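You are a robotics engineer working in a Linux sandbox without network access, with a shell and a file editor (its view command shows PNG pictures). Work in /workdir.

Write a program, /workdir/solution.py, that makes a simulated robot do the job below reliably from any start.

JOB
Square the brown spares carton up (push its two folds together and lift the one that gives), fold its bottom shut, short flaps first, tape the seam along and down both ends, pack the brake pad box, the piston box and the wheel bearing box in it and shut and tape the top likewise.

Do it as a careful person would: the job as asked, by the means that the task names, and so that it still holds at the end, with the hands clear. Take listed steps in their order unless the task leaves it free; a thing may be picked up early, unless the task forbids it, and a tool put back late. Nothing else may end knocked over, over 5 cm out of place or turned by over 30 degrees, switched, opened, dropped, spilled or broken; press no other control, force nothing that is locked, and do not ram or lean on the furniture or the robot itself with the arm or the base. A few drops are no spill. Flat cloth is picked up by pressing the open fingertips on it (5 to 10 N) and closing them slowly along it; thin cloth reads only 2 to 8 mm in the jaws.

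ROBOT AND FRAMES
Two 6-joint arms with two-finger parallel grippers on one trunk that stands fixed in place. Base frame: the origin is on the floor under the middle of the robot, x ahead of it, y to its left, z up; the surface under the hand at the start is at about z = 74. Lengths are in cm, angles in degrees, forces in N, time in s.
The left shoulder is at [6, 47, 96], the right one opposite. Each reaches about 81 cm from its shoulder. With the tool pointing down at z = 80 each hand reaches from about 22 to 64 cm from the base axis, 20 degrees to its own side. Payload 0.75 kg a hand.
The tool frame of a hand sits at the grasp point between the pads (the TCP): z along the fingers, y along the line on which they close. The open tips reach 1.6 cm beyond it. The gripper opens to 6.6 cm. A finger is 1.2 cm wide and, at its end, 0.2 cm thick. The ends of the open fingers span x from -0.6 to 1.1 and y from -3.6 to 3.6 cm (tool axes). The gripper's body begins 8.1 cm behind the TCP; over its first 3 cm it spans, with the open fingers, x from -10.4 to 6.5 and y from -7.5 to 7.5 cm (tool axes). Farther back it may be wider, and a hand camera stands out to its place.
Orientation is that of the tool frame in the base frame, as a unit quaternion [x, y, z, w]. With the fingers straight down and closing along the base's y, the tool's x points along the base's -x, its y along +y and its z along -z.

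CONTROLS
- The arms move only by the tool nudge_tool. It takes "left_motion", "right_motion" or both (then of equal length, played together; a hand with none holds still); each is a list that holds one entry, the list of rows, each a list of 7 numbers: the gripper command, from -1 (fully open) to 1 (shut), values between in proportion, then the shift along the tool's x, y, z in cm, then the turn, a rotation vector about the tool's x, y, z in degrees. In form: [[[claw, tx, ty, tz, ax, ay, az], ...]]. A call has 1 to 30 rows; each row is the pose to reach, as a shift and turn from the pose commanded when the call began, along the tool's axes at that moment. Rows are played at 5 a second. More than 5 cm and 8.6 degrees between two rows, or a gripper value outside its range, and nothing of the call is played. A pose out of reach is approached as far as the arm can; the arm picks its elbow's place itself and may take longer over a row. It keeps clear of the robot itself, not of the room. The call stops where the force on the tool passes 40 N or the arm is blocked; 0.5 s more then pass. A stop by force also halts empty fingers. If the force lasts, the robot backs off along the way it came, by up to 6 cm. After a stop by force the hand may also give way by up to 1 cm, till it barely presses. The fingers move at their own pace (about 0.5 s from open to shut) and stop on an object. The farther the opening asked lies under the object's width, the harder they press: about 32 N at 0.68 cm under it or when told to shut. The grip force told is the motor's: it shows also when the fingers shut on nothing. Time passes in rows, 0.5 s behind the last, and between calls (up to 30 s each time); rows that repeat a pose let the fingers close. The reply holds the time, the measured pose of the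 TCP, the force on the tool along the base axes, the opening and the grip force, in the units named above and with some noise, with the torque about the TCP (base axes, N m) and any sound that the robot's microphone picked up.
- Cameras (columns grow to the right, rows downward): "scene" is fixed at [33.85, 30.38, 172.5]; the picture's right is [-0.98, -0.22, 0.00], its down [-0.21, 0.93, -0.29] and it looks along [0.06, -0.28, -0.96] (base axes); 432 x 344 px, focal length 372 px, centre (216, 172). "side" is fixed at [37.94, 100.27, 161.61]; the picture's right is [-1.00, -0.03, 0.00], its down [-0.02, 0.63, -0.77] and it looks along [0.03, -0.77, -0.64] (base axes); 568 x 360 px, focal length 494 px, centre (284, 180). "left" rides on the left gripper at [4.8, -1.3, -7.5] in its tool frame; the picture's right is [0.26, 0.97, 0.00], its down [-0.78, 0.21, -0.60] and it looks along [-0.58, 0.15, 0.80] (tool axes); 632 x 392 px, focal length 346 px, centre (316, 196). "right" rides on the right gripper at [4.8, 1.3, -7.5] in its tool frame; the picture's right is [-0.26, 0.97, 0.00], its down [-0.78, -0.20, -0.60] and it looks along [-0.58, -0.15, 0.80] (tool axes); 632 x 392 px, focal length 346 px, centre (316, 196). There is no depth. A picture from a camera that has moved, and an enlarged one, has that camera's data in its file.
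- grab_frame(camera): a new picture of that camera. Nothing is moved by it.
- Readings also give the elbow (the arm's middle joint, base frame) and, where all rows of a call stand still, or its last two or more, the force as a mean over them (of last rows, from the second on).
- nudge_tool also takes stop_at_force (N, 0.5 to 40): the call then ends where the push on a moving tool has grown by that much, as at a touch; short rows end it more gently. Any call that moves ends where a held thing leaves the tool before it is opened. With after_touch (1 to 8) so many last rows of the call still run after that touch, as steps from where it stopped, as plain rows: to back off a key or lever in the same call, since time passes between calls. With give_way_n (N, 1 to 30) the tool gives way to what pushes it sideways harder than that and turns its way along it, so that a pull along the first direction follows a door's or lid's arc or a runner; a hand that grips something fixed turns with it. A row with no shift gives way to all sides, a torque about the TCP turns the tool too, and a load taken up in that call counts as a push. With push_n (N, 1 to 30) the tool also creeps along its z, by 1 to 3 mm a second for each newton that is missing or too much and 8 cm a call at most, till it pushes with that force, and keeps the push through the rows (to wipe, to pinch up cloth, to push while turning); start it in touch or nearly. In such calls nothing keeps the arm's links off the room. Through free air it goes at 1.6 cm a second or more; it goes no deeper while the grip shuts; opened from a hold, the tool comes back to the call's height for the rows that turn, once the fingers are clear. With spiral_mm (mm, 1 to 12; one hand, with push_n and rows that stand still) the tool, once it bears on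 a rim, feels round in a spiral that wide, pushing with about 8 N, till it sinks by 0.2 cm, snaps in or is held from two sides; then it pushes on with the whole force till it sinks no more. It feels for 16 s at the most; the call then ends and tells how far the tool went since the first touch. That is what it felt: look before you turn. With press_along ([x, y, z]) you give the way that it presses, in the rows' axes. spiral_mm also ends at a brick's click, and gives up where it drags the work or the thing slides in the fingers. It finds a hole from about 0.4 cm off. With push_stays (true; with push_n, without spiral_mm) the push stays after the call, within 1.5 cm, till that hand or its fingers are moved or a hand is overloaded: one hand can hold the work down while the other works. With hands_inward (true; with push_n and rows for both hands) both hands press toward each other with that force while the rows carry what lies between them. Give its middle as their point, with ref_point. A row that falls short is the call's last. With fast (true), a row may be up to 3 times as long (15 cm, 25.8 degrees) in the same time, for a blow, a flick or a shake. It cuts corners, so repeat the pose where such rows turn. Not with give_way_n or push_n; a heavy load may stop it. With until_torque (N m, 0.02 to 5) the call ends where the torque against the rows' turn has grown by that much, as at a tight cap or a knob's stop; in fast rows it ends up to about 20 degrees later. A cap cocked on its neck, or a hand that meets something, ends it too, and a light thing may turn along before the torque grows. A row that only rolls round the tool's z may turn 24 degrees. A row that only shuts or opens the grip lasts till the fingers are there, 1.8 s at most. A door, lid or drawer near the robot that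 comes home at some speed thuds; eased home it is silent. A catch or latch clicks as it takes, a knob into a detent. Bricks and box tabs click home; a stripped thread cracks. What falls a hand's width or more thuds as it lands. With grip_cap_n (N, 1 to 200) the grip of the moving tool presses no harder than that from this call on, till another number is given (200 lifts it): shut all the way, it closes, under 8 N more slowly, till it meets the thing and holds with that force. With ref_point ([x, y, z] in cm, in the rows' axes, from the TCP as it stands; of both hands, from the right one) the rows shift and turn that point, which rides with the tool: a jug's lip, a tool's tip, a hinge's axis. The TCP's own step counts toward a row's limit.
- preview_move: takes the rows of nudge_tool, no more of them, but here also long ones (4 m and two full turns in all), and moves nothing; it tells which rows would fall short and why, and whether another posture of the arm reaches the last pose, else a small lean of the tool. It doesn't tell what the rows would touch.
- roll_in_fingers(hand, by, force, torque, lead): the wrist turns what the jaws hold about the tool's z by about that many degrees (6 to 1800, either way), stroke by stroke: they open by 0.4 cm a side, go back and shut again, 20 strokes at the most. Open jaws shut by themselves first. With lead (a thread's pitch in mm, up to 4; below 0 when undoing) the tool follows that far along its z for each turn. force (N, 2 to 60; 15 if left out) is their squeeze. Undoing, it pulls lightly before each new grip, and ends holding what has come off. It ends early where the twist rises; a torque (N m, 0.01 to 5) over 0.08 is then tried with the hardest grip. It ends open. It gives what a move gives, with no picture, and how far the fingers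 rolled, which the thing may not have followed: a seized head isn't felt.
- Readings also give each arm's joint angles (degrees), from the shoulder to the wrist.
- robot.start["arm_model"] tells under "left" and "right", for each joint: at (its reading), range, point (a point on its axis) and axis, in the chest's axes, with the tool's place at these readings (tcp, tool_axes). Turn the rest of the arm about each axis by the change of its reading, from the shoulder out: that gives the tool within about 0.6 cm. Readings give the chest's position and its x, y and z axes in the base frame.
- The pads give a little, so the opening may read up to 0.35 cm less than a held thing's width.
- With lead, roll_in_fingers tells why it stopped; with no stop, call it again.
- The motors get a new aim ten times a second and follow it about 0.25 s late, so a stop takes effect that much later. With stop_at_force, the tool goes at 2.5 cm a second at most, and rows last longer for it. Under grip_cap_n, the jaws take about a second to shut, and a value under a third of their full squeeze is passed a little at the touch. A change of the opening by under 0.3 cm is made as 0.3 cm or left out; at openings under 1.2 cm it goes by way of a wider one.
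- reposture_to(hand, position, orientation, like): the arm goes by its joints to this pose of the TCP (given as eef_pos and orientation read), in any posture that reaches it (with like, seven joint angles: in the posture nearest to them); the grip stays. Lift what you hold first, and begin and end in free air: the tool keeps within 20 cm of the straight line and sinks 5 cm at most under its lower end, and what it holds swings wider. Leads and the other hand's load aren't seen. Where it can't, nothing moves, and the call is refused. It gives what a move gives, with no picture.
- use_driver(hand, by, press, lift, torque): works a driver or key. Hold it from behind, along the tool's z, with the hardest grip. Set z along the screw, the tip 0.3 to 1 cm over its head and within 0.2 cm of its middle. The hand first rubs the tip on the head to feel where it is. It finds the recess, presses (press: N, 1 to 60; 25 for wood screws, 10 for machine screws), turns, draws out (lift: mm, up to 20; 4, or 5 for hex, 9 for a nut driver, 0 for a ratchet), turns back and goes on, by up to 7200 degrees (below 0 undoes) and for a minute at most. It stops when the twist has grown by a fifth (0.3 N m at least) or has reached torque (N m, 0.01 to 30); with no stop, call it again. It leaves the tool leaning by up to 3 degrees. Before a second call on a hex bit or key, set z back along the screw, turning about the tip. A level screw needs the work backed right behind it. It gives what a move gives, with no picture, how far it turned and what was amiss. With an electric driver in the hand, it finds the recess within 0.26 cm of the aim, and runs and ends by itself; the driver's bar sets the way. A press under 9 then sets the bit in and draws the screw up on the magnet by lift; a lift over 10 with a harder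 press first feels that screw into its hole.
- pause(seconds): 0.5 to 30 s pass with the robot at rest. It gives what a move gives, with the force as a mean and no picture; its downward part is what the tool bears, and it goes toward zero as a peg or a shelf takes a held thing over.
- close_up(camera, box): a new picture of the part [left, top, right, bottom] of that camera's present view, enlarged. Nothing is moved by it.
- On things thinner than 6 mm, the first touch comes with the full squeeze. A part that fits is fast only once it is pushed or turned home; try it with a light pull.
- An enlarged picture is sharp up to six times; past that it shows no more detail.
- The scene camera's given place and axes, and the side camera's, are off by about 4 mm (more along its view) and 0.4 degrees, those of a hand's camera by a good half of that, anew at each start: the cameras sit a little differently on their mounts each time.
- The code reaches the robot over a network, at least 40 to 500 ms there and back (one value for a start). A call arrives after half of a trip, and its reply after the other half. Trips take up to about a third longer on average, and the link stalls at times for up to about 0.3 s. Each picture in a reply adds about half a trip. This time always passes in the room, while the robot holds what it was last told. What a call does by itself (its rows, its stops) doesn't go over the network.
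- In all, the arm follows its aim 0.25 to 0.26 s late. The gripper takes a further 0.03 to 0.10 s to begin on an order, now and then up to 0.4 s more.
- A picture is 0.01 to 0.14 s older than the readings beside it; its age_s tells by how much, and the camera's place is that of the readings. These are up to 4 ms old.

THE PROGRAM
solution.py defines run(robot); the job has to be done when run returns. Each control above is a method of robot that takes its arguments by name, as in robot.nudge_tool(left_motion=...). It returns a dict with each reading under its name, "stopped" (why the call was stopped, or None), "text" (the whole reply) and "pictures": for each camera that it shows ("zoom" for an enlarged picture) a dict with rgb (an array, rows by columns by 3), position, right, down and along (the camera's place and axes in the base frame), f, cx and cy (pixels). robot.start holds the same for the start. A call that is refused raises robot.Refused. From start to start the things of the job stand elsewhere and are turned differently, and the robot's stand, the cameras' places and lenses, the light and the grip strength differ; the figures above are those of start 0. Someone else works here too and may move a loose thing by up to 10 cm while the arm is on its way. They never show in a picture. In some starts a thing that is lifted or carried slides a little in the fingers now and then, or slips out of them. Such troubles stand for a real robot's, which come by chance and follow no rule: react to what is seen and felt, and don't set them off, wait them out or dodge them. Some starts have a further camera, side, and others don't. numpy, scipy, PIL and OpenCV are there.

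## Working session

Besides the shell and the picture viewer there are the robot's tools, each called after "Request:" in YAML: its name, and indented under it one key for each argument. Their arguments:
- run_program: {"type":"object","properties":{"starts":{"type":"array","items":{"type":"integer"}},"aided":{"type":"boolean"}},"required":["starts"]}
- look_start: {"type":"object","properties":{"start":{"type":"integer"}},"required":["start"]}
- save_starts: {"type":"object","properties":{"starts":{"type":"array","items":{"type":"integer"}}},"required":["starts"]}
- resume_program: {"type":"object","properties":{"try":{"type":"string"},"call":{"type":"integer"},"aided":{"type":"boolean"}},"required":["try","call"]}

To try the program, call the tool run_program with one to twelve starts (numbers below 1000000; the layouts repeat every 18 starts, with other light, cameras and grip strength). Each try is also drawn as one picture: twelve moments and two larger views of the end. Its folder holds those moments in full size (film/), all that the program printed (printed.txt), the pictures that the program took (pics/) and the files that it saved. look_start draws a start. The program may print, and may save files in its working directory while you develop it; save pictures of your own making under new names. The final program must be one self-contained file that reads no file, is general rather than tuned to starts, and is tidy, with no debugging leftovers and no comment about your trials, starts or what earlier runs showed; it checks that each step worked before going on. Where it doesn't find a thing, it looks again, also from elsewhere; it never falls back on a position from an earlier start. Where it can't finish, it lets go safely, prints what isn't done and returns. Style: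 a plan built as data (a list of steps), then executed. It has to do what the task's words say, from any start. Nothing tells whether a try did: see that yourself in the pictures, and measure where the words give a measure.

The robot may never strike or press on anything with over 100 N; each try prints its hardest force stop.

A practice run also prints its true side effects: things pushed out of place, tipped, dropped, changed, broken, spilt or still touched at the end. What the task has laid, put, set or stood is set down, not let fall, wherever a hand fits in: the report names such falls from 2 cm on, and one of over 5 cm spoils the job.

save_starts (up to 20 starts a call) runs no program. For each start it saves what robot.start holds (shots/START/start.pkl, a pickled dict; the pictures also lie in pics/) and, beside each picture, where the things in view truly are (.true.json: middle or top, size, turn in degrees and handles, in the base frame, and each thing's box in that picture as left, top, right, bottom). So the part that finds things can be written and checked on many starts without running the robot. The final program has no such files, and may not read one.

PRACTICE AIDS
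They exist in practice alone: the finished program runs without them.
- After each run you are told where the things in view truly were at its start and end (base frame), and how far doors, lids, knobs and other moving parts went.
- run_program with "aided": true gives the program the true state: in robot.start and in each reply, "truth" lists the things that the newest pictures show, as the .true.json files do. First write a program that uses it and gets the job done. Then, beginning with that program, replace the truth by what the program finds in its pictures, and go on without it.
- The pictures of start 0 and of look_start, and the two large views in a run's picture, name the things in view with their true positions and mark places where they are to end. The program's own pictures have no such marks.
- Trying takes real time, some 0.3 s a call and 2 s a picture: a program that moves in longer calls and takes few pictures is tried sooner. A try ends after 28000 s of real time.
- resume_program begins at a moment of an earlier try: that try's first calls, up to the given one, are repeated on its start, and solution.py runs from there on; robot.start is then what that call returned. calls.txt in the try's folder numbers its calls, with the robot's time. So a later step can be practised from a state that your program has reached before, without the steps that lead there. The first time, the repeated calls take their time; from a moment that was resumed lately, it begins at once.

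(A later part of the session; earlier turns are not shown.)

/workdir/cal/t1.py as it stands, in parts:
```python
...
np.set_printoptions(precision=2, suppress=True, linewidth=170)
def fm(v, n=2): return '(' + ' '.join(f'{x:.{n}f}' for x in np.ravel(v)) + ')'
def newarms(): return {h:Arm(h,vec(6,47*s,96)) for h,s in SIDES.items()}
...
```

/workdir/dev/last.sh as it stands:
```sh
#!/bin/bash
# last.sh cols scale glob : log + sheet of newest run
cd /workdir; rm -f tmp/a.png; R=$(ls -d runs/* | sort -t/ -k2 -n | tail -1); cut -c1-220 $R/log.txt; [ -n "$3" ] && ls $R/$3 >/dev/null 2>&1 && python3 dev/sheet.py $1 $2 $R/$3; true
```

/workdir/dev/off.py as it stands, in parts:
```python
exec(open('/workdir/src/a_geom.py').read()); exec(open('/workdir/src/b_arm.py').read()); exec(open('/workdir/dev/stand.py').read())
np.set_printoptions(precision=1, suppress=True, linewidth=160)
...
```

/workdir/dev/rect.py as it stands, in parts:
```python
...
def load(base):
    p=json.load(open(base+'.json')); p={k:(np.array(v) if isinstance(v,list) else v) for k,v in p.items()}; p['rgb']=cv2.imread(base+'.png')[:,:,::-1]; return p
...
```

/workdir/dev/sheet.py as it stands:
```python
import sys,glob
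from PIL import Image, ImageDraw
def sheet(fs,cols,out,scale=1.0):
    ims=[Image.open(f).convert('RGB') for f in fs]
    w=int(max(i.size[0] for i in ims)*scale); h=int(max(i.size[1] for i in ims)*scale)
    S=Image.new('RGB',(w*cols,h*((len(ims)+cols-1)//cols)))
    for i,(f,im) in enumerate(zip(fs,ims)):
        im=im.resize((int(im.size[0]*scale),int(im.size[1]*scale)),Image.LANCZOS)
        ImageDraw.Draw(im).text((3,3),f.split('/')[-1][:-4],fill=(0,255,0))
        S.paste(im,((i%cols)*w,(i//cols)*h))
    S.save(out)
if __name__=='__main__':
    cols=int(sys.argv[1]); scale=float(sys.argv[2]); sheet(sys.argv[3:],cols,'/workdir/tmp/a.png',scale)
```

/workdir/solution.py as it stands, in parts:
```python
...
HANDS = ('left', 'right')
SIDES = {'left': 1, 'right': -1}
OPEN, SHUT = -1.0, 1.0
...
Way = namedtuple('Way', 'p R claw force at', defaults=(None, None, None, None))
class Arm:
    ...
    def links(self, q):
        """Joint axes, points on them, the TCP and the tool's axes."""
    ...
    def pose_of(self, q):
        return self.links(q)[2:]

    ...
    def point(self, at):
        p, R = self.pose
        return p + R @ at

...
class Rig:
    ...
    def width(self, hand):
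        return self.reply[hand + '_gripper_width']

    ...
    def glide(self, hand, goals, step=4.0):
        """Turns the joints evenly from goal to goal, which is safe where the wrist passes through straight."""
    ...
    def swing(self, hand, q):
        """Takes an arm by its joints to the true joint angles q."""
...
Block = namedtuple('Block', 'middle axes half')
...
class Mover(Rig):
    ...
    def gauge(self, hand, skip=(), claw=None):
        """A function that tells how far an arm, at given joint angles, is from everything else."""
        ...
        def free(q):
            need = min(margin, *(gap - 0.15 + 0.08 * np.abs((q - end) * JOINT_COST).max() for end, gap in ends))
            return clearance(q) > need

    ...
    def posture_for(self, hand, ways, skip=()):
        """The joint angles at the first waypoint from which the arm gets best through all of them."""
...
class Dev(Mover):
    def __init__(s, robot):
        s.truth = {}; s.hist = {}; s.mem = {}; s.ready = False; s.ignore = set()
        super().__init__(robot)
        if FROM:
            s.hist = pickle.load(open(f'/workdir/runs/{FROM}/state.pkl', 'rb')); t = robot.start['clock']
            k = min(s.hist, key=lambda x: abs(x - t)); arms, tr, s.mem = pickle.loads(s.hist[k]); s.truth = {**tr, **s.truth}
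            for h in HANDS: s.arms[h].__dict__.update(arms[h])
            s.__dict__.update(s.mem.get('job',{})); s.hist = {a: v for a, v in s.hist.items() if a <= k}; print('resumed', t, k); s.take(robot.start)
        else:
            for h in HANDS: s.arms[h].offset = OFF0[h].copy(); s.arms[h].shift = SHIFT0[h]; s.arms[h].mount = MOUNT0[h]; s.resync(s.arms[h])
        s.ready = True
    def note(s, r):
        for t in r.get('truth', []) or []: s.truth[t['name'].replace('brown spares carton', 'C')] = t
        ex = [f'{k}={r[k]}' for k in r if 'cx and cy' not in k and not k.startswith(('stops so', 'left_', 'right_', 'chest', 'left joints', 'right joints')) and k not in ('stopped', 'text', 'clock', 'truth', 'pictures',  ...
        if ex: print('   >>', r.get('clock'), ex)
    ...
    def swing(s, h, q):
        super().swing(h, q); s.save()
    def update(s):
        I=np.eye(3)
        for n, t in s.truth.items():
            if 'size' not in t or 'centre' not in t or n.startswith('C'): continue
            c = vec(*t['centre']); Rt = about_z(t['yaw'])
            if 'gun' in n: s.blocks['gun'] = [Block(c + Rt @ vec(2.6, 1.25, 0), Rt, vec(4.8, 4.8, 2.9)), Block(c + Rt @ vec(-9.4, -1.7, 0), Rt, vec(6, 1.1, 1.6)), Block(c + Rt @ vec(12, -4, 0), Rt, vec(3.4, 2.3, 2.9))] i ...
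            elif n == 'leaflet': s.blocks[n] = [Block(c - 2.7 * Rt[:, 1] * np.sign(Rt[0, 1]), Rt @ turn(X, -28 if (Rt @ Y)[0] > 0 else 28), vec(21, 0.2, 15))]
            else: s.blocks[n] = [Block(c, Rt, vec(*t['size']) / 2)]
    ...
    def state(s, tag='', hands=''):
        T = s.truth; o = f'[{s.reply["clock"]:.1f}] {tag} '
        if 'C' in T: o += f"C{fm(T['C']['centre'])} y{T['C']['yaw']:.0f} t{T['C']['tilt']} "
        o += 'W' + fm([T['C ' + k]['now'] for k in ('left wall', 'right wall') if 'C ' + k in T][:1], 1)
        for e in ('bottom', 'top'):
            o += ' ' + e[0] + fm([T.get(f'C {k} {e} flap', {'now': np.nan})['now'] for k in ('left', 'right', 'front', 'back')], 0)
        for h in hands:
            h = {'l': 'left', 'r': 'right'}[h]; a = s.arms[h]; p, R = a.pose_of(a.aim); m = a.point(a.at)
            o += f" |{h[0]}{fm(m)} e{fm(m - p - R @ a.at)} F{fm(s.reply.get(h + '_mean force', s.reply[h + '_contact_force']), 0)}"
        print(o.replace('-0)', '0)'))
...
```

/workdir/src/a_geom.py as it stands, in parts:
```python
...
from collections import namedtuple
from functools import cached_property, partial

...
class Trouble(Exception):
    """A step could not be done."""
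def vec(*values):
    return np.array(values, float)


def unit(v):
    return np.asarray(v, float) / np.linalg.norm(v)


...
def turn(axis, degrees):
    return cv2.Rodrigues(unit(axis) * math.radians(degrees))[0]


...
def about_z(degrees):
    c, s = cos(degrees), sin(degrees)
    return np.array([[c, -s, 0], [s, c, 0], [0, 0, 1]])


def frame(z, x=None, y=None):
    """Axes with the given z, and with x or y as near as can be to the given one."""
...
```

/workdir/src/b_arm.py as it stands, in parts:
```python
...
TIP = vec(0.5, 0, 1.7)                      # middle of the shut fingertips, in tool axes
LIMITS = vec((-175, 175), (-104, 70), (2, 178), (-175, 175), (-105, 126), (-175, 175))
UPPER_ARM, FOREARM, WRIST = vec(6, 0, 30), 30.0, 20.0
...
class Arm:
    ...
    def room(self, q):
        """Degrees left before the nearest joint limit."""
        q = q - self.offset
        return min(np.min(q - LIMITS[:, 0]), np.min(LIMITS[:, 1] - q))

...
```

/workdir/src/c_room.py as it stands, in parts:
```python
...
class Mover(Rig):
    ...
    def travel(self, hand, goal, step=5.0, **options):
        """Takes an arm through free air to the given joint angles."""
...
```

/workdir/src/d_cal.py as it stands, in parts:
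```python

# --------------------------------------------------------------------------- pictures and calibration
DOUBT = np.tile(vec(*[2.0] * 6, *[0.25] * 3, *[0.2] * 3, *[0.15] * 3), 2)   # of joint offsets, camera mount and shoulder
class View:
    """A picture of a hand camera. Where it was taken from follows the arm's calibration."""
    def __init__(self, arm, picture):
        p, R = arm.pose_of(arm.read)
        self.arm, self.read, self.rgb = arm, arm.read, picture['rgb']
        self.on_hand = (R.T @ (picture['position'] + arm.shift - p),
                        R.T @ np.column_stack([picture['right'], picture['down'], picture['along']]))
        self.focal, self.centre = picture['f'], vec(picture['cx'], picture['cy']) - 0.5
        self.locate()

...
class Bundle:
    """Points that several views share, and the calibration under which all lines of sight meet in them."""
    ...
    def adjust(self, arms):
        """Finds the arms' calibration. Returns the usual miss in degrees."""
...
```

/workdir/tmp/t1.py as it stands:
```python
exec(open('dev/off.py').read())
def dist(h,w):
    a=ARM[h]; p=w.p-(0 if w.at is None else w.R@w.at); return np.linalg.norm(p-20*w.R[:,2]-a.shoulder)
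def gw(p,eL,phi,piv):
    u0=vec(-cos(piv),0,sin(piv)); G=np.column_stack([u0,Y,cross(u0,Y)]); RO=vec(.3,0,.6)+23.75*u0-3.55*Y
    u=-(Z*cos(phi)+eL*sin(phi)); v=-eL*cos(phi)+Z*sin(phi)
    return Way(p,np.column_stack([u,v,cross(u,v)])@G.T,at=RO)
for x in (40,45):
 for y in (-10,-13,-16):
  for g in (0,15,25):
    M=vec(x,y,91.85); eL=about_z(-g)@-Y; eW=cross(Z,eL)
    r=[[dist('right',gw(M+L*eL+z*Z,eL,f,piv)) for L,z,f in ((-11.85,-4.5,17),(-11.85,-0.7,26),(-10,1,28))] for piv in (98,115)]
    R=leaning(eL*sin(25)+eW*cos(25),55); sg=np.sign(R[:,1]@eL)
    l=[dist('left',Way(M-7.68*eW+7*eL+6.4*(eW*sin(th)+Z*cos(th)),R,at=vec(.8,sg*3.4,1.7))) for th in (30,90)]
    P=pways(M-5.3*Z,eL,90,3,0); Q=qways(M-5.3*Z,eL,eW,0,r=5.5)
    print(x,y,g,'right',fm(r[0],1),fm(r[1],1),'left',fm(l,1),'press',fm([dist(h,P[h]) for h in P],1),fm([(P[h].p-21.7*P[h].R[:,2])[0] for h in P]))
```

```bash
cd /workdir
cat > src/e_watch.py <<'E'

# --------------------------------------------------------------------------- looking
LEVEL = 74.0                                # the table top
# Camera places, for the left hand, and turns about the line of sight from which the arms are calibrated.
SIGHTINGS = ([(26, 14, 112, 0), (36, 26, 104, 35), (36, 12, 122, -30)],
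             [(20, 12, 97, 100), (42, 14, 110, -110), (24, 32, 120, 150), (32, 20, 95, -160)],
             [(30, 10, 104, -70), (22, 24, 108, 70), (40, 22, 118, 130), (28, 12, 120, -140)])


class Looker(Mover):
    """Takes pictures with the hand cameras, and calibrates the arms by them."""

    def __init__(self, robot):
        super().__init__(robot)
        self.lens = {hand: View(arm, robot.start['pictures'][hand]).on_hand for hand, arm in self.arms.items()}
        self.blocks['unknown'] = [Block(vec(50, 0, 77), np.eye(3), vec(32, 90, 6)),
                                  Block(vec(78, 0, 88), turn(Y, 25), vec(16, 90, 20))]

    def snap(self, hand):
        return View(self.arms[hand], self.take(self.robot.grab_frame(camera=hand))['pictures'][hand])

    def viewpoint(self, hand, place, target, spin=0):
        """The camera at that place, with the target in the part of the picture that the fingers leave free."""
        sight = unit(target - place)
        down = turn(sight, spin) @ (unit((target - self.arms[hand].shoulder) * (1, 1, 0)) + Z)
        at, axes = self.lens[hand]
        return Way(place, frame(sight, y=down) @ (axes @ turn(X, 12)).T, OPEN, at=at)

    def view_from(self, hand, viewpoints):
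        """A picture from the first of the viewpoints that the hand can get to, or None."""
        for way in viewpoints:
            try:
                goal = self.posture_for(hand, [way])
                if self.gauge(hand, claw=OPEN)(goal) < 2.5:
                    continue
                route = self.route(hand, goal)
            except Trouble:
                continue
            self.arms[hand].claw = OPEN
            self.glide(hand, route + [goal] * 2, 5)
            return self.snap(hand)
        return None

    def view_over(self, hand, target, height=42, back=13, swing=0):
        """A picture from above the target, from the side of the hand's shoulder."""
        toward = about_z(swing) @ unit((self.arms[hand].shoulder - target) * (1, 1, 0))
        return self.view_from(hand, (self.viewpoint(hand, target + (back + more) * toward + (height - less) * Z, target, spin)
                                     for more, less in ((0, 0), (6, 2), (12, 4), (20, 6), (-6, 0), (28, 8)) for spin in (0, 50, -50, 180)))

    def calibrate(self):
        """Finds the errors of both arms' readings from many pictures of the same things."""
        for hand, arm in self.arms.items():
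            for lift in (4, 8, 2):
                with suppress(self.robot.Refused):
                    self.swing(hand, arm.aim - vec(0, lift, 0, 0, 0, 0))
                    break
        target, views = vec(70, -10, 86), []
        for number, sightings in enumerate(SIGHTINGS):
            for hand, side in SIDES.items():
                views += [self.view_from(hand, (self.viewpoint(hand, vec(x, y * side, z) + out * vec(-1, side, 0), target, spin + more)
                                                for out in (0, 4, 8) for more in (0, 25, -25))) for x, y, z, spin in sightings]
            bundle = Bundle([view for view in views if view])
            commanded = [arm.aim - arm.offset for arm in self.arms.values()]
            miss = bundle.adjust(list(self.arms.values()))
            for arm, q in zip(self.arms.values(), commanded):
                arm.aim = q + arm.offset
            self.landmarks = bundle.points
            target = np.median(bundle.points, axis=0)
            print(number, len(bundle.views), np.bincount(bundle.view), miss, target)
            if number and miss < 0.15 and all(
                    sum(count > 60 for view, count in zip(bundle.views, np.bincount(bundle.view)) if view.arm is arm) >= 6
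                    for arm in self.arms.values()):
                return
        raise Trouble('the arms could not be calibrated')
E
sed -i 's/^from functools/from contextlib import suppress\nfrom functools/' src/a_geom.py
cat > dev/dev5.py <<'E'
# ---------------------------------------------------------------- dev helpers
import pickle, os, sys, time, traceback
from PIL import Image
np.set_printoptions(precision=2, suppress=True, linewidth=160)
_LOG = open('log.txt', 'w')
def print(*a): _LOG.write(' '.join(str(x) for x in a) + '\n'); _LOG.flush()
def fm(v, n=1): return '(' + ' '.join(f'{x:.{n}f}' for x in np.ravel(v)).replace('-0 ', '0 ') + ')'
FROM = None
def devclass(Base):
  class Dev(Base):
    def __init__(s, robot):
        s.truth = {}; s.hist = {}; s.mem = {}; s.nview = 0; s.tag = ''; s.vlog = []
        super().__init__(robot)
        if FROM:
            hist = pickle.load(open(f'/workdir/runs/{FROM}/state.pkl', 'rb')); t = robot.start['clock']
            k = min(hist, key=lambda x: abs(x - t)); tr = s.truth; s.__dict__.update(pickle.loads(hist[k])); s.truth.update(tr)
            s.hist = {a: v for a, v in hist.items() if a <= k}; print('resumed', t, k); s.take(robot.start)
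    def note(s, r):
        for t in r.get('truth', []) or []: s.truth[t['name'].replace('brown spares carton', 'C')] = dict(t, seen=r['clock'])
        ex = [f'{k}={r[k]}' for k in r if 'cx and cy' not in k and not k.startswith(('stops so', 'left_', 'right_', 'chest', 'left joints', 'right joints')) and k not in ('stopped', 'text', 'clock', 'truth', 'pictures', 'arm_model', 'taken')]
        if r.get('stopped'): ex.append('STOPPED ' + str(r['stopped']))
        if ex: print('   >>', r.get('clock'), ex)
    def take(s, r):
        s.note(r); return super().take(r)
    def save(s):
        s.hist[s.reply['clock']] = pickle.dumps({k: v for k, v in s.__dict__.items() if k not in ('robot', 'reply', 'hist', 'vlog', 'views')})
    def dump(s):
        pickle.dump(s.hist, open('state.pkl', 'wb'))
        pickle.dump((s.arms, s.vlog, getattr(s, 'landmarks', None)), open('views.pkl', 'wb'))
    def snap(s, hand):
        v = super().snap(hand); s.nview += 1; s.vlog.append(dict(n=s.nview, tag=s.tag, t=s.reply['clock'], view=v, truth=dict(s.truth), width=s.width(hand)))
        Image.fromarray(v.rgb).save(f'v{s.nview:03d}{s.tag}{hand[0]}.jpg', quality=85); return v
    def pic(s, cam, name=None, box=None):
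        r = s.robot.grab_frame(camera=cam) if box is None else s.robot.close_up(camera=cam, box=[int(b) for b in box]); s.note(r)
        p = r['pictures'][cam if box is None else 'zoom']
        if name: Image.fromarray(p['rgb']).save(name + '.png')
        return p
    def zoom(s, cam, Xp, half, name=None):
        p = s.mem.get(cam)
        if p is None: p = s.mem[cam] = {k: (v.shape if k == 'rgb' else v) for k, v in s.pic(cam).items()}
        d = np.asarray(Xp) - p['position']; z = d @ p['along']; u = p['cx'] + p['f'] * (d @ p['right']) / z; v = p['cy'] + p['f'] * (d @ p['down']) / z
        H, W = p['rgb'][:2]; r = half * p['f'] / z; rw = r * W / H
        try: return s.pic(cam, name, [max(0, u - rw), max(0, v - r), min(W, u + rw), min(H, v + r)])
        except s.robot.Refused: return s.pic(cam, name)
    def state(s, tag='', hands=''):
        T = s.truth; o = f'[{s.reply["clock"]:.1f}] {tag} '
        if 'C' in T: o += f"C{fm(T['C']['centre'])} y{T['C']['yaw']:.0f} t{T['C']['tilt']} "
        o += 'W' + fm([T['C ' + k]['now'] for k in ('left wall', 'right wall') if 'C ' + k in T][:1], 1)
        for e in ('bottom', 'top'):
            o += ' ' + e[0] + fm([T.get(f'C {k} {e} flap', {'now': np.nan})['now'] for k in ('left', 'right', 'front', 'back')], 0)
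        for h in hands:
            h = {'l': 'left', 'r': 'right'}[h]; a = s.arms[h]; p, R = a.pose_of(a.aim); m = a.point(a.at)
            o += f" |{h[0]}{fm(m)} e{fm(m - p - R @ a.at)} F{fm(s.reply.get(h + '_mean force', s.reply[h + '_contact_force']), 0)}"
        print(o.replace('-0)', '0)'))
  Dev.__qualname__ = 'Dev'
  return Dev
def run(robot):
    import types; global Dev; Dev = devclass(TOP); m = types.ModuleType(__name__); m.__dict__.update(globals()); sys.modules[__name__] = m
    b = Dev(robot); t = time.time()
    try: main(b)
    except Trouble as e: print('TROUBLE', e, traceback.format_exc()[-500:])
    except Exception as e: print('CRASH', traceback.format_exc()[-1200:])
    print('real', round(time.time() - t), 'clock', b.reply['clock']); b.dump()
E
cat > dev/e53.py <<'E'
TOP=Looker
def main(b):
    b.tag='cal'; b.calibrate(); b.save(); b.tag='sur'
    for a in b.arms.values(): print(fm(a.offset,2),fm(a.mount,2),fm(a.shift,2))
    for h,x,y in (('right',44,-52),('left',42,-2),('left',50,16),('left',46,34),('right',42,-16)):
        if b.view_over(h,vec(x,y,74)) is None: print('no view',h,x,y)
    b.pic('scene','scene'); b.save()
E
cat > dev/mk.sh <<'E'
#!/bin/bash
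cd /workdir; cat src/[a-y]_*.py dev/dev5.py "$@" > solution.py; python3 -m py_compile solution.py && echo ok
E
mkdir -p old; mv src/f_job.py old/f_job.py; mv src/e_poses.py src/g_poses.py; mv src/e_watch.py src/f_look.py
cat > dev/mock2.py <<'E'
import pickle,time,glob,sys
for f in sorted(glob.glob('/workdir/src/[a-y]_*.py')): exec(compile(open(f).read(),f.split('/')[-1],'exec'))
np.set_printoptions(precision=1, suppress=True, linewidth=160)
def fm(v, n=0): return '(' + ' '.join(f'{x:.{n}f}' for x in np.ravel(v)) + ')'
class Fake:
    Refused=KeyError
    def __init__(s,k): s.start=pickle.load(open(f'/workdir/shots/{k}/start.pkl','rb'))
def mock(Base):
  class M(Base):
    rows=0
    def play(s,rows,**o):
        s.rows+=max(map(len,rows.values()))
        for h,st in rows.items():
            a=s.arms[h]; g=s.gauge(h,('carton','table','gun' if h=='right' else '')+(HANDS if len(rows)>1 else ())); Q=np.array([a.aim]+[x[0] for x in st])
            c=min(g(q) for q in Q); j=np.abs(np.diff(Q,axis=0)).max(); d=max(np.linalg.norm(a.links(q)[1][3]-a.shoulder) for q in Q); rm=min(map(a.room,Q))
            if c<0.5 or j>14 or d>58.5 or rm<6: print(f'   {sys._getframe(2).f_code.co_name}:{sys._getframe(2).f_lineno} {h} clear {c:.1f} jump {j:.0f} reach {d:.1f} room {rm:.0f}',fm(Q[0]),fm(Q[-1]))
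            a.aim,a.claw,a.force,a.at=st[-1]; a.read=a.aim-a.offset
    def snap(s,h): print('snap',h,fm(s.arms[h].aim),fm(s.arms[h].point(s.lens[h][0])),s.rows); return True
  return M
E
cat > dev/m2.py <<'E'
exec(open('/workdir/dev/mock2.py').read())
for k in (0,10):
    b=mock(Looker)(Fake(k)); target=vec(70,-10,86); t=time.time()
    for sightings in SIGHTINGS[:3 if k==0 else 1]:
        for hand, side in SIDES.items():
            for x,y,z,spin in sightings:
                if not b.view_from(hand, (b.viewpoint(hand, vec(x, y * side, z) + out * vec(-1, side, 0), target, spin + more) for out in (0, 4, 8) for more in (0, 25, -25))): print('none',hand,x,y,z,spin)
    for h,x,y in (('right',44,-52),('left',42,-2),('left',50,16),('left',46,34),('right',42,-16)):
        if b.view_over(h,vec(x,y,74)) is None: print('no view',h,x,y)
    print(time.time()-t)
E
python3 dev/m2.py
```

```text
snap left (64 0 92 -28 60 21) (26 14 112) 9
snap left (42 -7 119 -26 20 -22) (36 26 104) 20
   view_from:40 left clear 6.8 jump 5 reach 58.7 room 36 (42 -7 119 -26 20 -22) (45 23 40 4 90 18)
snap left (45 23 40 4 90 18) (36 12 122) 38
snap right (65 6 85 -35 79 35) (26 -14 112) 48
snap right (27 -5 116 24 27 -6) (36 -26 104) 62
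snap right (59 20 48 -34 104 -14) (32 -16 122) 80
   view_from:40 left clear 3.5 jump 5 reach 58.7 room 36 (45 23 40 4 90 18) (87 27 108 -83 82 25)
snap left (87 27 108 -83 82 25) (20 12 97) 100
snap left (30 12 100 84 33 8) (42 14 110) 137
snap left (62 -47 144 92 -32 104) (24 32 120) 159
none left 32 20 95 -160
snap right (77 5 140 -115 54 -143) (20 -12 97) 187
snap right (58 24 84 -71 67 -52) (42 -14 110) 208
snap right (28 -51 143 -134 -15 -90) (24 -32 120) 227
none right 32 20 95 -160
snap left (51 3 114 7 6 48) (30 10 104) 246
snap left (81 -12 128 -73 64 7) (22 24 108) 265
snap left (47 -8 113 -73 21 -72) (40 22 118) 283
snap left (56 -14 116 125 -11 1) (28 12 120) 325
snap right (72 32 79 -67 90 -5) (30 -10 104) 348
snap right (48 -32 138 -15 19 75) (22 -24 108) 366
snap right (27 -9 110 42 24 75) (40 -22 118) 380
snap right (77 7 95 104 -80 102) (28 -12 120) 403
snap right (-7 -8 96 -0 100 -15) (31 -50 116) 441
   view_from:40 left clear 22.2 jump 5 reach 60.1 room 12 (56 -14 116 125 -11 1) (62 41 26 -20 114 -62)
snap left (62 41 26 -20 114 -62) (34 8 116) 473
   view_from:40 left clear 19.3 jump 5 reach 60.1 room 12 (62 41 26 -20 114 -62) (35 25 51 0 111 -15)
snap left (35 25 51 0 111 -15) (39 23 116) 485
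snap left (18 -1 87 0 101 -15) (34 38 116) 495
snap right (41 10 74 -0 103 -15) (32 -24 116) 507
0.39243626594543457
snap left (64 1 92 -29 61 21) (26 14 112) 19
snap left (42 -7 119 -27 20 -21) (36 26 104) 30
   view_from:40 left clear 15.4 jump 5 reach 58.8 room 36 (42 -7 119 -27 20 -21) (45 24 39 4 90 18)
snap left (45 24 39 4 90 18) (36 12 122) 49
snap right (65 6 85 -35 79 35) (26 -14 112) 59
snap right (27 -5 116 25 27 -7) (36 -26 104) 74
snap right (58 21 47 -34 104 -14) (32 -16 122) 92
snap right (-8 -8 95 0 100 -15) (31 -50 116) 108
   view_from:40 left clear 22.7 jump 5 reach 60.0 room 13 (45 24 39 4 90 18) (62 40 27 -20 113 -62)
snap left (62 40 27 -20 113 -62) (34 8 116) 126
   view_from:40 left clear 19.4 jump 5 reach 60.0 room 13 (62 40 27 -20 113 -62) (35 25 51 -0 111 -15)
snap left (35 25 51 -0 111 -15) (39 23 116) 138
snap left (18 -1 87 -0 101 -15) (34 38 116) 148
snap right (41 10 74 0 104 -15) (32 -24 116) 160
0.1535794734954834
```

```bash
cd /workdir && python3 - <<'E'
p='src/f_look.py'; s=open(p).read()
s=s.replace("(32, 20, 95, -160)","(28, 20, 104, -150)")
a=s.index("            try:\n                goal"); b=s.index("        return None")
s=s[:a]+'''            with suppress(Trouble):
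                goal = self.posture_for(hand, [way])
                if self.gauge(hand, claw=OPEN)(goal) > 2.5 and self.arms[hand].room(goal) > 10:
                    self.arms[hand].claw = OPEN
                    self.travel(hand, goal)
                    self.glide(hand, goal)
                    return self.snap(hand)
'''+s[b:]
open(p,'w').write(s)
p='src/b_arm.py'; s=open(p).read()
s=s.replace("(2, 178)","(20, 178)")
open(p,'w').write(s)
E
python3 dev/m2.py | grep -v snap; dev/mk.sh dev/e53.py
```

```text
   travel:96 left clear 6.8 jump 5 reach 58.7 room 20 (42 -7 119 -26 20 -22) (45 23 40 4 90 18)
   view_from:37 left clear 6.8 jump 0 reach 58.7 room 20 (45 23 40 4 90 18) (45 23 40 4 90 18)
   travel:96 left clear 3.5 jump 5 reach 58.7 room 20 (45 23 40 4 90 18) (87 27 108 -83 82 25)
0.38618993759155273
   travel:96 left clear 15.4 jump 5 reach 58.8 room 19 (42 -7 119 -27 20 -21) (45 24 39 4 90 18)
   view_from:37 left clear 25.5 jump 0 reach 58.8 room 19 (45 24 39 4 90 18) (45 24 39 4 90 18)
   travel:96 left clear 21.8 jump 5 reach 58.8 room 19 (45 24 39 4 90 18) (54 23 58 -0 99 -15)
0.14542913436889648
ok
```

Request:
run_program:
  starts: [0,10]
  aided: true

```text
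start 0: the program ran to its end; ended at 8 s after 5 calls; force stops 0; side effects: none; picture: runs/083_start0/film.png
truly, at the start (base frame, cm): brown spares carton middle [44.7, -6.8, 74.2], turned -95.0 degrees; brake pad box middle [35.7, 30.8, 75.5], turned -66.0 degrees; brown spares carton inside top [40.2, -6.5, 81.8], turned -95.0 degrees; piston box middle [56.8, 17.9, 76.6], turned -100.0 degrees; wheel bearing box middle [49.8, 30.1, 75.4], turned -20.0 degrees; brown spares carton left bottom flap middle [36.5, -3.1, 74.8], turned to 0.0 degrees (shut 90.0, open 0.0); brown spares carton front bottom flap middle [35.8, -6.1, 74.2], turned to 0.0 degrees (shut 90.0, open 0.0); brown spares carton left wall middle [44.9, -3.8, 74.8], turned to 2.0 degrees (shut 90.0, open 0.0); brown spares carton back bottom flap middle [34.5, -21.0, 75.1], turned to 0.0 degrees (shut 90.0, open 0.0); brown spares carton back wall middle [43.3, -21.8, 75.1], turned to 178.0 degrees (shut 90.0, open 0.0); brown spares carton left top flap middle [53.4, -4.6, 74.8], turned to 0.0 degrees (shut 90.0, open 0.0); brown spares carton front top flap middle [53.5, -7.6, 74.2], turned to 0.0 degrees (shut 90.0, open 0.0); brown spares carton back top flap middle [52.2, -22.6, 75.1], turned to 0.0 degrees (shut 90.0, open 0.0); leaflet middle [71.5, -12.5, 87.3], turned -109.0 degrees
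truly, at the end (base frame, cm): brown spares carton middle [44.7, -6.8, 74.2], turned -95.0 degrees; brake pad box middle [35.7, 30.8, 75.5], turned -66.0 degrees; brown spares carton inside top [40.2, -6.5, 81.8], turned -95.0 degrees; piston box middle [56.8, 17.9, 76.6], turned -100.0 degrees; wheel bearing box middle [49.8, 30.1, 75.4], turned -20.0 degrees; brown spares carton left bottom flap middle [36.5, -3.1, 74.8], turned to 0.0 degrees (shut 90.0, open 0.0); brown spares carton front bottom flap middle [35.8, -6.1, 74.2], turned to 0.0 degrees (shut 90.0, open 0.0); brown spares carton left wall middle [44.9, -3.8, 74.8], turned to 2.0 degrees (shut 90.0, open 0.0); brown spares carton back bottom flap middle [34.5, -21.0, 75.1], turned to 0.0 degrees (shut 90.0, open 0.0); brown spares carton back wall middle [43.3, -21.8, 75.1], turned to 178.0 degrees (shut 90.0, open 0.0); brown spares carton left top flap middle [53.4, -4.6, 74.8], turned to 0.0 degrees (shut 90.0, open 0.0); brown spares carton front top flap middle [53.5, -7.6, 74.2], turned to 0.0 degrees (shut 90.0, open 0.0); brown spares carton back top flap middle [52.2, -22.6, 75.1], turned to 0.0 degrees (shut 90.0, open 0.0); leaflet middle [71.5, -12.5, 87.3], turned -109.0 degrees
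truly, parts that move: brown spares carton left bottom flap turns from 90 (shut) to 0 (open) degrees: 0 at the start, 0 to 0 on the way, 0 at the end; brown spares carton front bottom flap turns from 90 (shut) to 0 (open) degrees: 0 at the start, 0 to 0 on the way, 0 at the end; brown spares carton left wall turns from 90 (shut) to 0 (open) degrees: 2 at the start, 2 to 2 on the way, 2 at the end; brown spares carton back bottom flap turns from 90 (shut) to 0 (open) degrees: 0 at the start, 0 to 0 on the way, 0 at the end; brown spares carton back wall turns from 90 (shut) to 0 (open) degrees: 178 at the start, 178 to 178 on the way, 178 at the end; brown spares carton left top flap turns from 90 (shut) to 0 (open) degrees: 0 at the start, 0 to 0 on the way, 0 at the end; brown spares carton front top flap turns from 90 (shut) to 0 (open) degrees: 0 at the start, 0 to 0 on the way, 0 at the end; brown spares carton back top flap turns from 90 (shut) to 0 (open) degrees: 0 at the start, 0 to 0 on the way, 0 at the end

start 10: the program ran to its end; ended at 8 s after 5 calls; force stops 0; side effects: none; picture: runs/083_start10/film.png
truly, at the start (base frame, cm): brake pad box middle [46.7, 5.0, 75.5], turned 10.0 degrees; brown spares carton inside top [35.3, -26.2, 81.8], turned -86.0 degrees; piston box middle [33.7, -2.1, 76.6], turned -34.0 degrees; wheel bearing box middle [60.3, -7.5, 75.4], turned -89.0 degrees; brown spares carton left bottom flap middle [31.0, -23.5, 74.8], turned to 0.0 degrees (shut 90.0, open 0.0); brown spares carton front bottom flap middle [30.9, -26.6, 74.2], turned to 0.0 degrees (shut 90.0, open 0.0); brown spares carton back bottom flap middle [32.0, -41.5, 75.1], turned to 0.0 degrees (shut 90.0, open 0.0);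 brown spares carton left wall middle [39.5, -22.9, 74.8], turned to 2.0 degrees (shut 90.0, open 0.0); brown spares carton back wall middle [40.9, -40.8, 75.1], turned to 178.0 degrees (shut 90.0, open 0.0); brown spares carton right bottom flap middle [32.6, -44.5, 74.4], turned to -0.0 degrees (shut 90.0, open 0.0); brown spares carton right wall middle [41.1, -43.9, 74.4], turned to 2.0 degrees (shut 90.0, open 0.0); brown spares carton left top flap middle [48.0, -22.2, 74.8], turned to 0.0 degrees (shut 90.0, open 0.0); brown spares carton front top flap middle [48.6, -25.2, 74.2], turned to 0.0 degrees (shut 90.0, open 0.0); brown spares carton back top flap middle [49.7, -40.2, 75.1], turned to 0.0 degrees (shut 90.0, open 0.0)
truly, at the end (base frame, cm): brake pad box middle [46.7, 5.0, 75.5], turned 10.0 degrees; brown spares carton inside top [35.3, -26.2, 81.8], turned -86.0 degrees; piston box middle [33.7, -2.1, 76.6], turned -34.0 degrees; wheel bearing box middle [60.3, -7.5, 75.4], turned -89.0 degrees; brown spares carton left bottom flap middle [31.0, -23.5, 74.8], turned to 0.0 degrees (shut 90.0, open 0.0); brown spares carton front bottom flap middle [30.9, -26.6, 74.2], turned to 0.0 degrees (shut 90.0, open 0.0); brown spares carton back bottom flap middle [32.0, -41.5, 75.1], turned to 0.0 degrees (shut 90.0, open 0.0); brown spares carton left wall middle [39.5, -22.9, 74.8], turned to 2.0 degrees (shut 90.0, open 0.0); brown spares carton back wall middle [40.9, -40.8, 75.1], turned to 178.0 degrees (shut 90.0, open 0.0); brown spares carton right bottom flap middle [32.6, -44.5, 74.4], turned to -0.0 degrees (shut 90.0, open 0.0); brown spares carton right wall middle [41.1, -43.9, 74.4], turned to 2.0 degrees (shut 90.0, open 0.0); brown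 spares carton left top flap middle [48.0, -22.2, 74.8], turned to 0.0 degrees (shut 90.0, open 0.0); brown spares carton front top flap middle [48.6, -25.2, 74.2], turned to 0.0 degrees (shut 90.0, open 0.0); brown spares carton back top flap middle [49.7, -40.2, 75.1], turned to 0.0 degrees (shut 90.0, open 0.0)
truly, parts that move: brown spares carton left bottom flap turns from 90 (shut) to 0 (open) degrees: 0 at the start, 0 to 0 on the way, 0 at the end; brown spares carton front bottom flap turns from 90 (shut) to 0 (open) degrees: 0 at the start, 0 to 0 on the way, 0 at the end; brown spares carton back bottom flap turns from 90 (shut) to 0 (open) degrees: 0 at the start, 0 to 0 on the way, 0 at the end; brown spares carton left wall turns from 90 (shut) to 0 (open) degrees: 2 at the start, 2 to 2 on the way, 2 at the end; brown spares carton back wall turns from 90 (shut) to 0 (open) degrees: 178 at the start, 178 to 178 on the way, 178 at the end; brown spares carton right bottom flap turns from 90 (shut) to 0 (open) degrees: -0 at the start, -0 to -0 on the way, -0 at the end; brown spares carton right wall turns from 90 (shut) to 0 (open) degrees: 2 at the start, 2 to 2 on the way, 2 at the end; brown spares carton left top flap turns from 90 (shut) to 0 (open) degrees: 0 at the start, 0 to 0 on the way, 0 at the end
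```

```bash
cd /workdir && tail -8 runs/083_start0/log.txt | cut -c1-200; cat runs/083_start0/calls.txt
```

```text
    s.note(r); return super().take(r)
    ~~~~~~^^^
  File "solution.py", line 743, in note
    for t in r.get('truth', []) or []: s.truth[t['name'].replace('brown spares carton', 'C')] = dict(t, seen=r['clock'])
                                                                                                             ~^^^^^^^^^
KeyError: 'clock'

real 7 clock 6.9
1 1.0 s reposture_to
2 2.2 s reposture_to
3 5.8 s nudge_tool
4 6.9 s nudge_tool
5 7.3 s grab_frame
```

```bash
cd /workdir && python3 - <<'E'
p='src/f_look.py'; s=open(p).read()
s=s.replace("self.take(self.robot.grab_frame(camera=hand))['pictures'][hand]","self.robot.grab_frame(camera=hand)['pictures'][hand]")
open(p,'w').write(s)
p='dev/dev5.py'; s=open(p).read()
s=s.replace("dict(t, seen=r['clock'])","dict(t, seen=getattr(s,'reply',r)['clock'])")
s=s.replace("v = super().snap(hand); s.nview","r = s.robot.grab_frame(camera=hand); s.note(r); v = View(s.arms[hand], r['pictures'][hand]); s.nview")
open(p,'w').write(s)
E
dev/mk.sh dev/e53.py
```

```text
ok
```

Request:
run_program:
  starts: [10]
  aided: true

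```text
start 10: the program ran to its end; ended at 127 s after 63 calls; force stops 0; side effects: none; picture: runs/084_start10/film.png
truly, at the start (base frame, cm): brake pad box middle [46.7, 5.0, 75.5], turned 10.0 degrees; brown spares carton inside top [35.3, -26.2, 81.8], turned -86.0 degrees; piston box middle [33.7, -2.1, 76.6], turned -34.0 degrees; wheel bearing box middle [60.3, -7.5, 75.4], turned -89.0 degrees; brown spares carton left bottom flap middle [31.0, -23.5, 74.8], turned to 0.0 degrees (shut 90.0, open 0.0); brown spares carton front bottom flap middle [30.9, -26.6, 74.2], turned to 0.0 degrees (shut 90.0, open 0.0); brown spares carton back bottom flap middle [32.0, -41.5, 75.1], turned to 0.0 degrees (shut 90.0, open 0.0); brown spares carton left wall middle [39.5, -22.9, 74.8], turned to 2.0 degrees (shut 90.0, open 0.0); brown spares carton back wall middle [40.9, -40.8, 75.1], turned to 178.0 degrees (shut 90.0, open 0.0); brown spares carton right bottom flap middle [32.6, -44.5, 74.4], turned to -0.0 degrees (shut 90.0, open 0.0); brown spares carton right wall middle [41.1, -43.9, 74.4], turned to 2.0 degrees (shut 90.0, open 0.0); brown spares carton left top flap middle [48.0, -22.2, 74.8], turned to 0.0 degrees (shut 90.0, open 0.0); brown spares carton front top flap middle [48.6, -25.2, 74.2], turned to 0.0 degrees (shut 90.0, open 0.0); brown spares carton back top flap middle [49.7, -40.2, 75.1], turned to 0.0 degrees (shut 90.0, open 0.0)
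truly, at the end (base frame, cm): brake pad box middle [46.7, 5.0, 75.5], turned 10.0 degrees; brown spares carton inside top [35.3, -26.2, 81.8], turned -86.0 degrees; piston box middle [33.7, -2.1, 76.6], turned -34.0 degrees; wheel bearing box middle [60.3, -7.5, 75.4], turned -89.0 degrees; brown spares carton left bottom flap middle [31.0, -23.5, 74.8], turned to 0.0 degrees (shut 90.0, open 0.0); brown spares carton left wall middle [39.5, -22.9, 74.8], turned to 2.0 degrees (shut 90.0, open 0.0); brown spares carton front bottom flap middle [30.9, -26.6, 74.2], turned to 0.0 degrees (shut 90.0, open 0.0); brown spares carton left top flap middle [48.0, -22.2, 74.8], turned to 0.0 degrees (shut 90.0, open 0.0); brown spares carton front top flap middle [48.6, -25.2, 74.2], turned to 0.0 degrees (shut 90.0, open 0.0); brown spares carton back bottom flap middle [32.0, -41.5, 75.1], turned to 0.0 degrees (shut 90.0, open 0.0); brown spares carton back wall middle [40.9, -40.8, 75.1], turned to 178.0 degrees (shut 90.0, open 0.0); brown spares carton back top flap middle [49.7, -40.2, 75.1], turned to 0.0 degrees (shut 90.0, open 0.0); brown spares carton right bottom flap middle [32.6, -44.5, 74.4], turned to -0.0 degrees (shut 90.0, open 0.0); brown spares carton right wall middle [41.1, -43.9, 74.4], turned to 2.0 degrees (shut 90.0, open 0.0)
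truly, parts that move: brown spares carton left bottom flap turns from 90 (shut) to 0 (open) degrees: 0 at the start, 0 to 0 on the way, 0 at the end; brown spares carton front bottom flap turns from 90 (shut) to 0 (open) degrees: 0 at the start, 0 to 0 on the way, 0 at the end; brown spares carton back bottom flap turns from 90 (shut) to 0 (open) degrees: 0 at the start, 0 to 0 on the way, 0 at the end; brown spares carton left wall turns from 90 (shut) to 0 (open) degrees: 2 at the start, 2 to 2 on the way, 2 at the end; brown spares carton back wall turns from 90 (shut) to 0 (open) degrees: 178 at the start, 178 to 178 on the way, 178 at the end; brown spares carton right bottom flap turns from 90 (shut) to 0 (open) degrees: -0 at the start, -0 to -0 on the way, -0 at the end; brown spares carton right wall turns from 90 (shut) to 0 (open) degrees: 2 at the start, 2 to 2 on the way, 2 at the end; brown spares carton left top flap turns from 90 (shut) to 0 (open) degrees: 0 at the start, 0 to 0 on the way, 0 at the end
```

```bash
cd /workdir && dev/last.sh 5 0.42 'v*.jpg'; du -sh runs/084*; df -h /workdir | tail -1
```

```text
0 6 [108  62  96  81  95  86] 0.03482280378724391 [ 85.18 -21.95  96.47]
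1 14 [202 174 125 121 135 118 197 146 170 159 172 176 114 137] 0.03977495163855692 [ 85.14 -28.78  98.55]
(1.34 0.35 -0.09 -4.03 -0.69 5.13) (-0.06 0.05 -0.11 0.01 0.26 0.05) (-0.01 -0.03 -0.05)
(-0.12 0.07 0.24 0.51 -0.81 -0.62) (0.11 -0.02 -0.03 -0.09 0.12 -0.09) (0.01 0.03 0.05)
real 108 clock 126.1
31M	runs/084_start10
/dev/vda        252G  2.2G   79G   3% /
```

View /workdir/tmp/a.png

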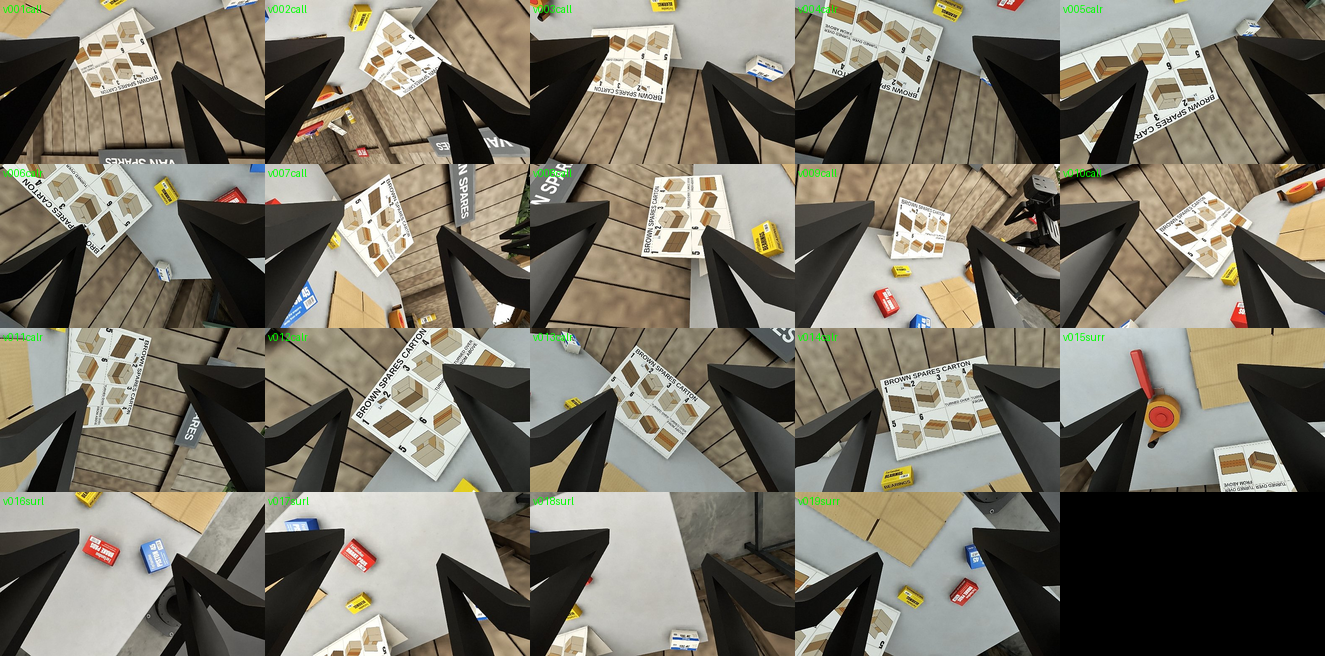

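```bash
cd /workdir && cat > cal/col.py <<'E'
import pickle,json,glob,numpy as np,cv2
from PIL import Image
S=520; im=np.full((S,2*S,3),255,np.uint8)
def chroma(x):
    s=x.sum(-1)+1e-3; return (x[...,0]-x[...,2])/s,(2*x[...,1]-x[...,0]-x[...,2])/s/3**.5
tiles=[]
for k in range(18):
    s=pickle.load(open(f'shots/{k}/start.pkl','rb')); o=f'{k:2d}'
    for h in ('left','right'):
        p=s['pictures'][h]; x=cv2.GaussianBlur(p['rgb'].astype(np.float32),(0,0),1); H,W=x.shape[:2]
        u,v=np.meshgrid(np.arange(W),np.arange(H)); d=p['along']+((u-p['cx'])/p['f'])[...,None]*p['right']+((v-p['cy'])/p['f'])[...,None]*p['down']
        P=p['position']+d*((74-p['position'][2])/d[...,2])[...,None]; on=(P[...,0]>31)&(P[...,0]<60)&(d[...,2]<0)&(x.max(-1)>70)
        a,c=chroma(x); g=on&(np.hypot(a,c)<0.07); w=np.median(x[g],axis=0)
        a,c=chroma(x/w); m=on&(np.hypot(cv2.Sobel(x.mean(-1),-1,1,0),cv2.Sobel(x.mean(-1),-1,0,1))<25)
        o+=f' | {w.round().astype(int)} tab99 {np.percentile(np.hypot(a,c)[g&m],99):.3f}'
        cm=m&(a>.1)&(a<.35)&(abs(c)<.06)
        if cm.sum()>500: o+=f' card {np.percentile(a[cm],[2,50,98]).round(2)} {np.median(c[cm]):.3f}'
        i=np.random.choice(np.flatnonzero(m.ravel()),6000)
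        im[np.clip((S/2-c.ravel()[i]*S/1.1).astype(int),0,S-1),np.clip((S+a.ravel()[i]*S*1.15).astype(int),0,2*S-1)]=p['rgb'].reshape(-1,3)[i]
    print(o)
for t in np.arange(-.8,.81,.2): cv2.line(im,(int(S+t*S*1.15),0),(int(S+t*S*1.15),S),(200,200,200)); cv2.line(im,(0,int(S/2+t*S/1.1)),(2*S,int(S/2+t*S/1.1)),(200,200,200))
Image.fromarray(im).save('tmp/a.png')
E
python3 cal/col.py
```

```text
 0 | [166 166 158] tab99 0.022 card [0.17 0.19 0.2 ] 0.024 | [173 170 166] tab99 0.031 card [0.17 0.19 0.2 ] 0.024
 1 | [157 156 150] tab99 0.015 card [0.19 0.2  0.21] 0.019 | [160 164 165] tab99 0.027 card [0.19 0.2  0.21] 0.019
 2 | [187 187 180] tab99 0.021 card [0.13 0.14 0.15] 0.021 | [187 190 192] tab99 0.018 card [0.13 0.14 0.15] 0.021
 3 | [157 158 154] tab99 0.027 card [0.17 0.18 0.19] 0.024 | [163 171 169] tab99 0.027 card [0.16 0.18 0.19] 0.023
 4 | [186 180 178] tab99 0.014 card [0.16 0.17 0.18] 0.020 | [193 198 200] tab99 0.040 card [0.15 0.16 0.18] 0.020
 5 | [188 178 167] tab99 0.012 card [0.17 0.19 0.2 ] 0.028 | [182 173 162] tab99 0.016 card [0.16 0.18 0.2 ] 0.028
 6 | [170 174 176] tab99 0.017 card [0.17 0.18 0.2 ] 0.022 | [170 168 162] tab99 0.020 card [0.17 0.19 0.2 ] 0.023
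 7 | [183 187 181] tab99 0.024 card [0.17 0.18 0.19] 0.019 | [174 181 186] tab99 0.051 card [0.15 0.17 0.18] 0.020
 8 | [210 212 211] tab99 0.013 card [0.13 0.15 0.16] 0.020 | [168 169 169] tab99 0.025 card [0.14 0.16 0.18] 0.023
 9 | [157 165 168] tab99 0.019 card [0.16 0.18 0.19] 0.022 | [141 147 146] tab99 0.040 card [0.17 0.19 0.2 ] 0.023
10 | [115 114 103] tab99 0.038 card [0.1  0.12 0.15] 0.001 | [182 190 189] tab99 0.030 card [0.15 0.17 0.18] 0.025
11 | [178 182 182] tab99 0.025 card [0.16 0.17 0.18] 0.023 | [172 175 175] tab99 0.016 card [0.16 0.18 0.19] 0.024
12 | [192 196 198] tab99 0.024 card [0.16 0.17 0.18] 0.023 | [176 177 177] tab99 0.027 card [0.16 0.18 0.19] 0.023
13 | [193 200 205] tab99 0.028 card [0.14 0.16 0.17] 0.019 | [193 202 207] tab99 0.029 card [0.15 0.17 0.18] 0.020
14 | [175 170 165] tab99 0.027 card [0.17 0.18 0.19] 0.020 | [197 201 202] tab99 0.008 card [0.15 0.18 0.35] 0.020
15 | [173 172 170] tab99 0.013 card [0.15 0.17 0.18] 0.022 | [173 179 183] tab99 0.020 card [0.15 0.17 0.18] 0.021
16 | [210 217 223] tab99 0.023 card [0.13 0.15 0.16] 0.020 | [215 211 206] tab99 0.035 card [0.13 0.14 0.16] 0.021
17 | [165 170 172] tab99 0.020 card [0.18 0.2  0.21] 0.018 | [154 150 148] tab99 0.019 card [0.17 0.2  0.21] 0.020
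```

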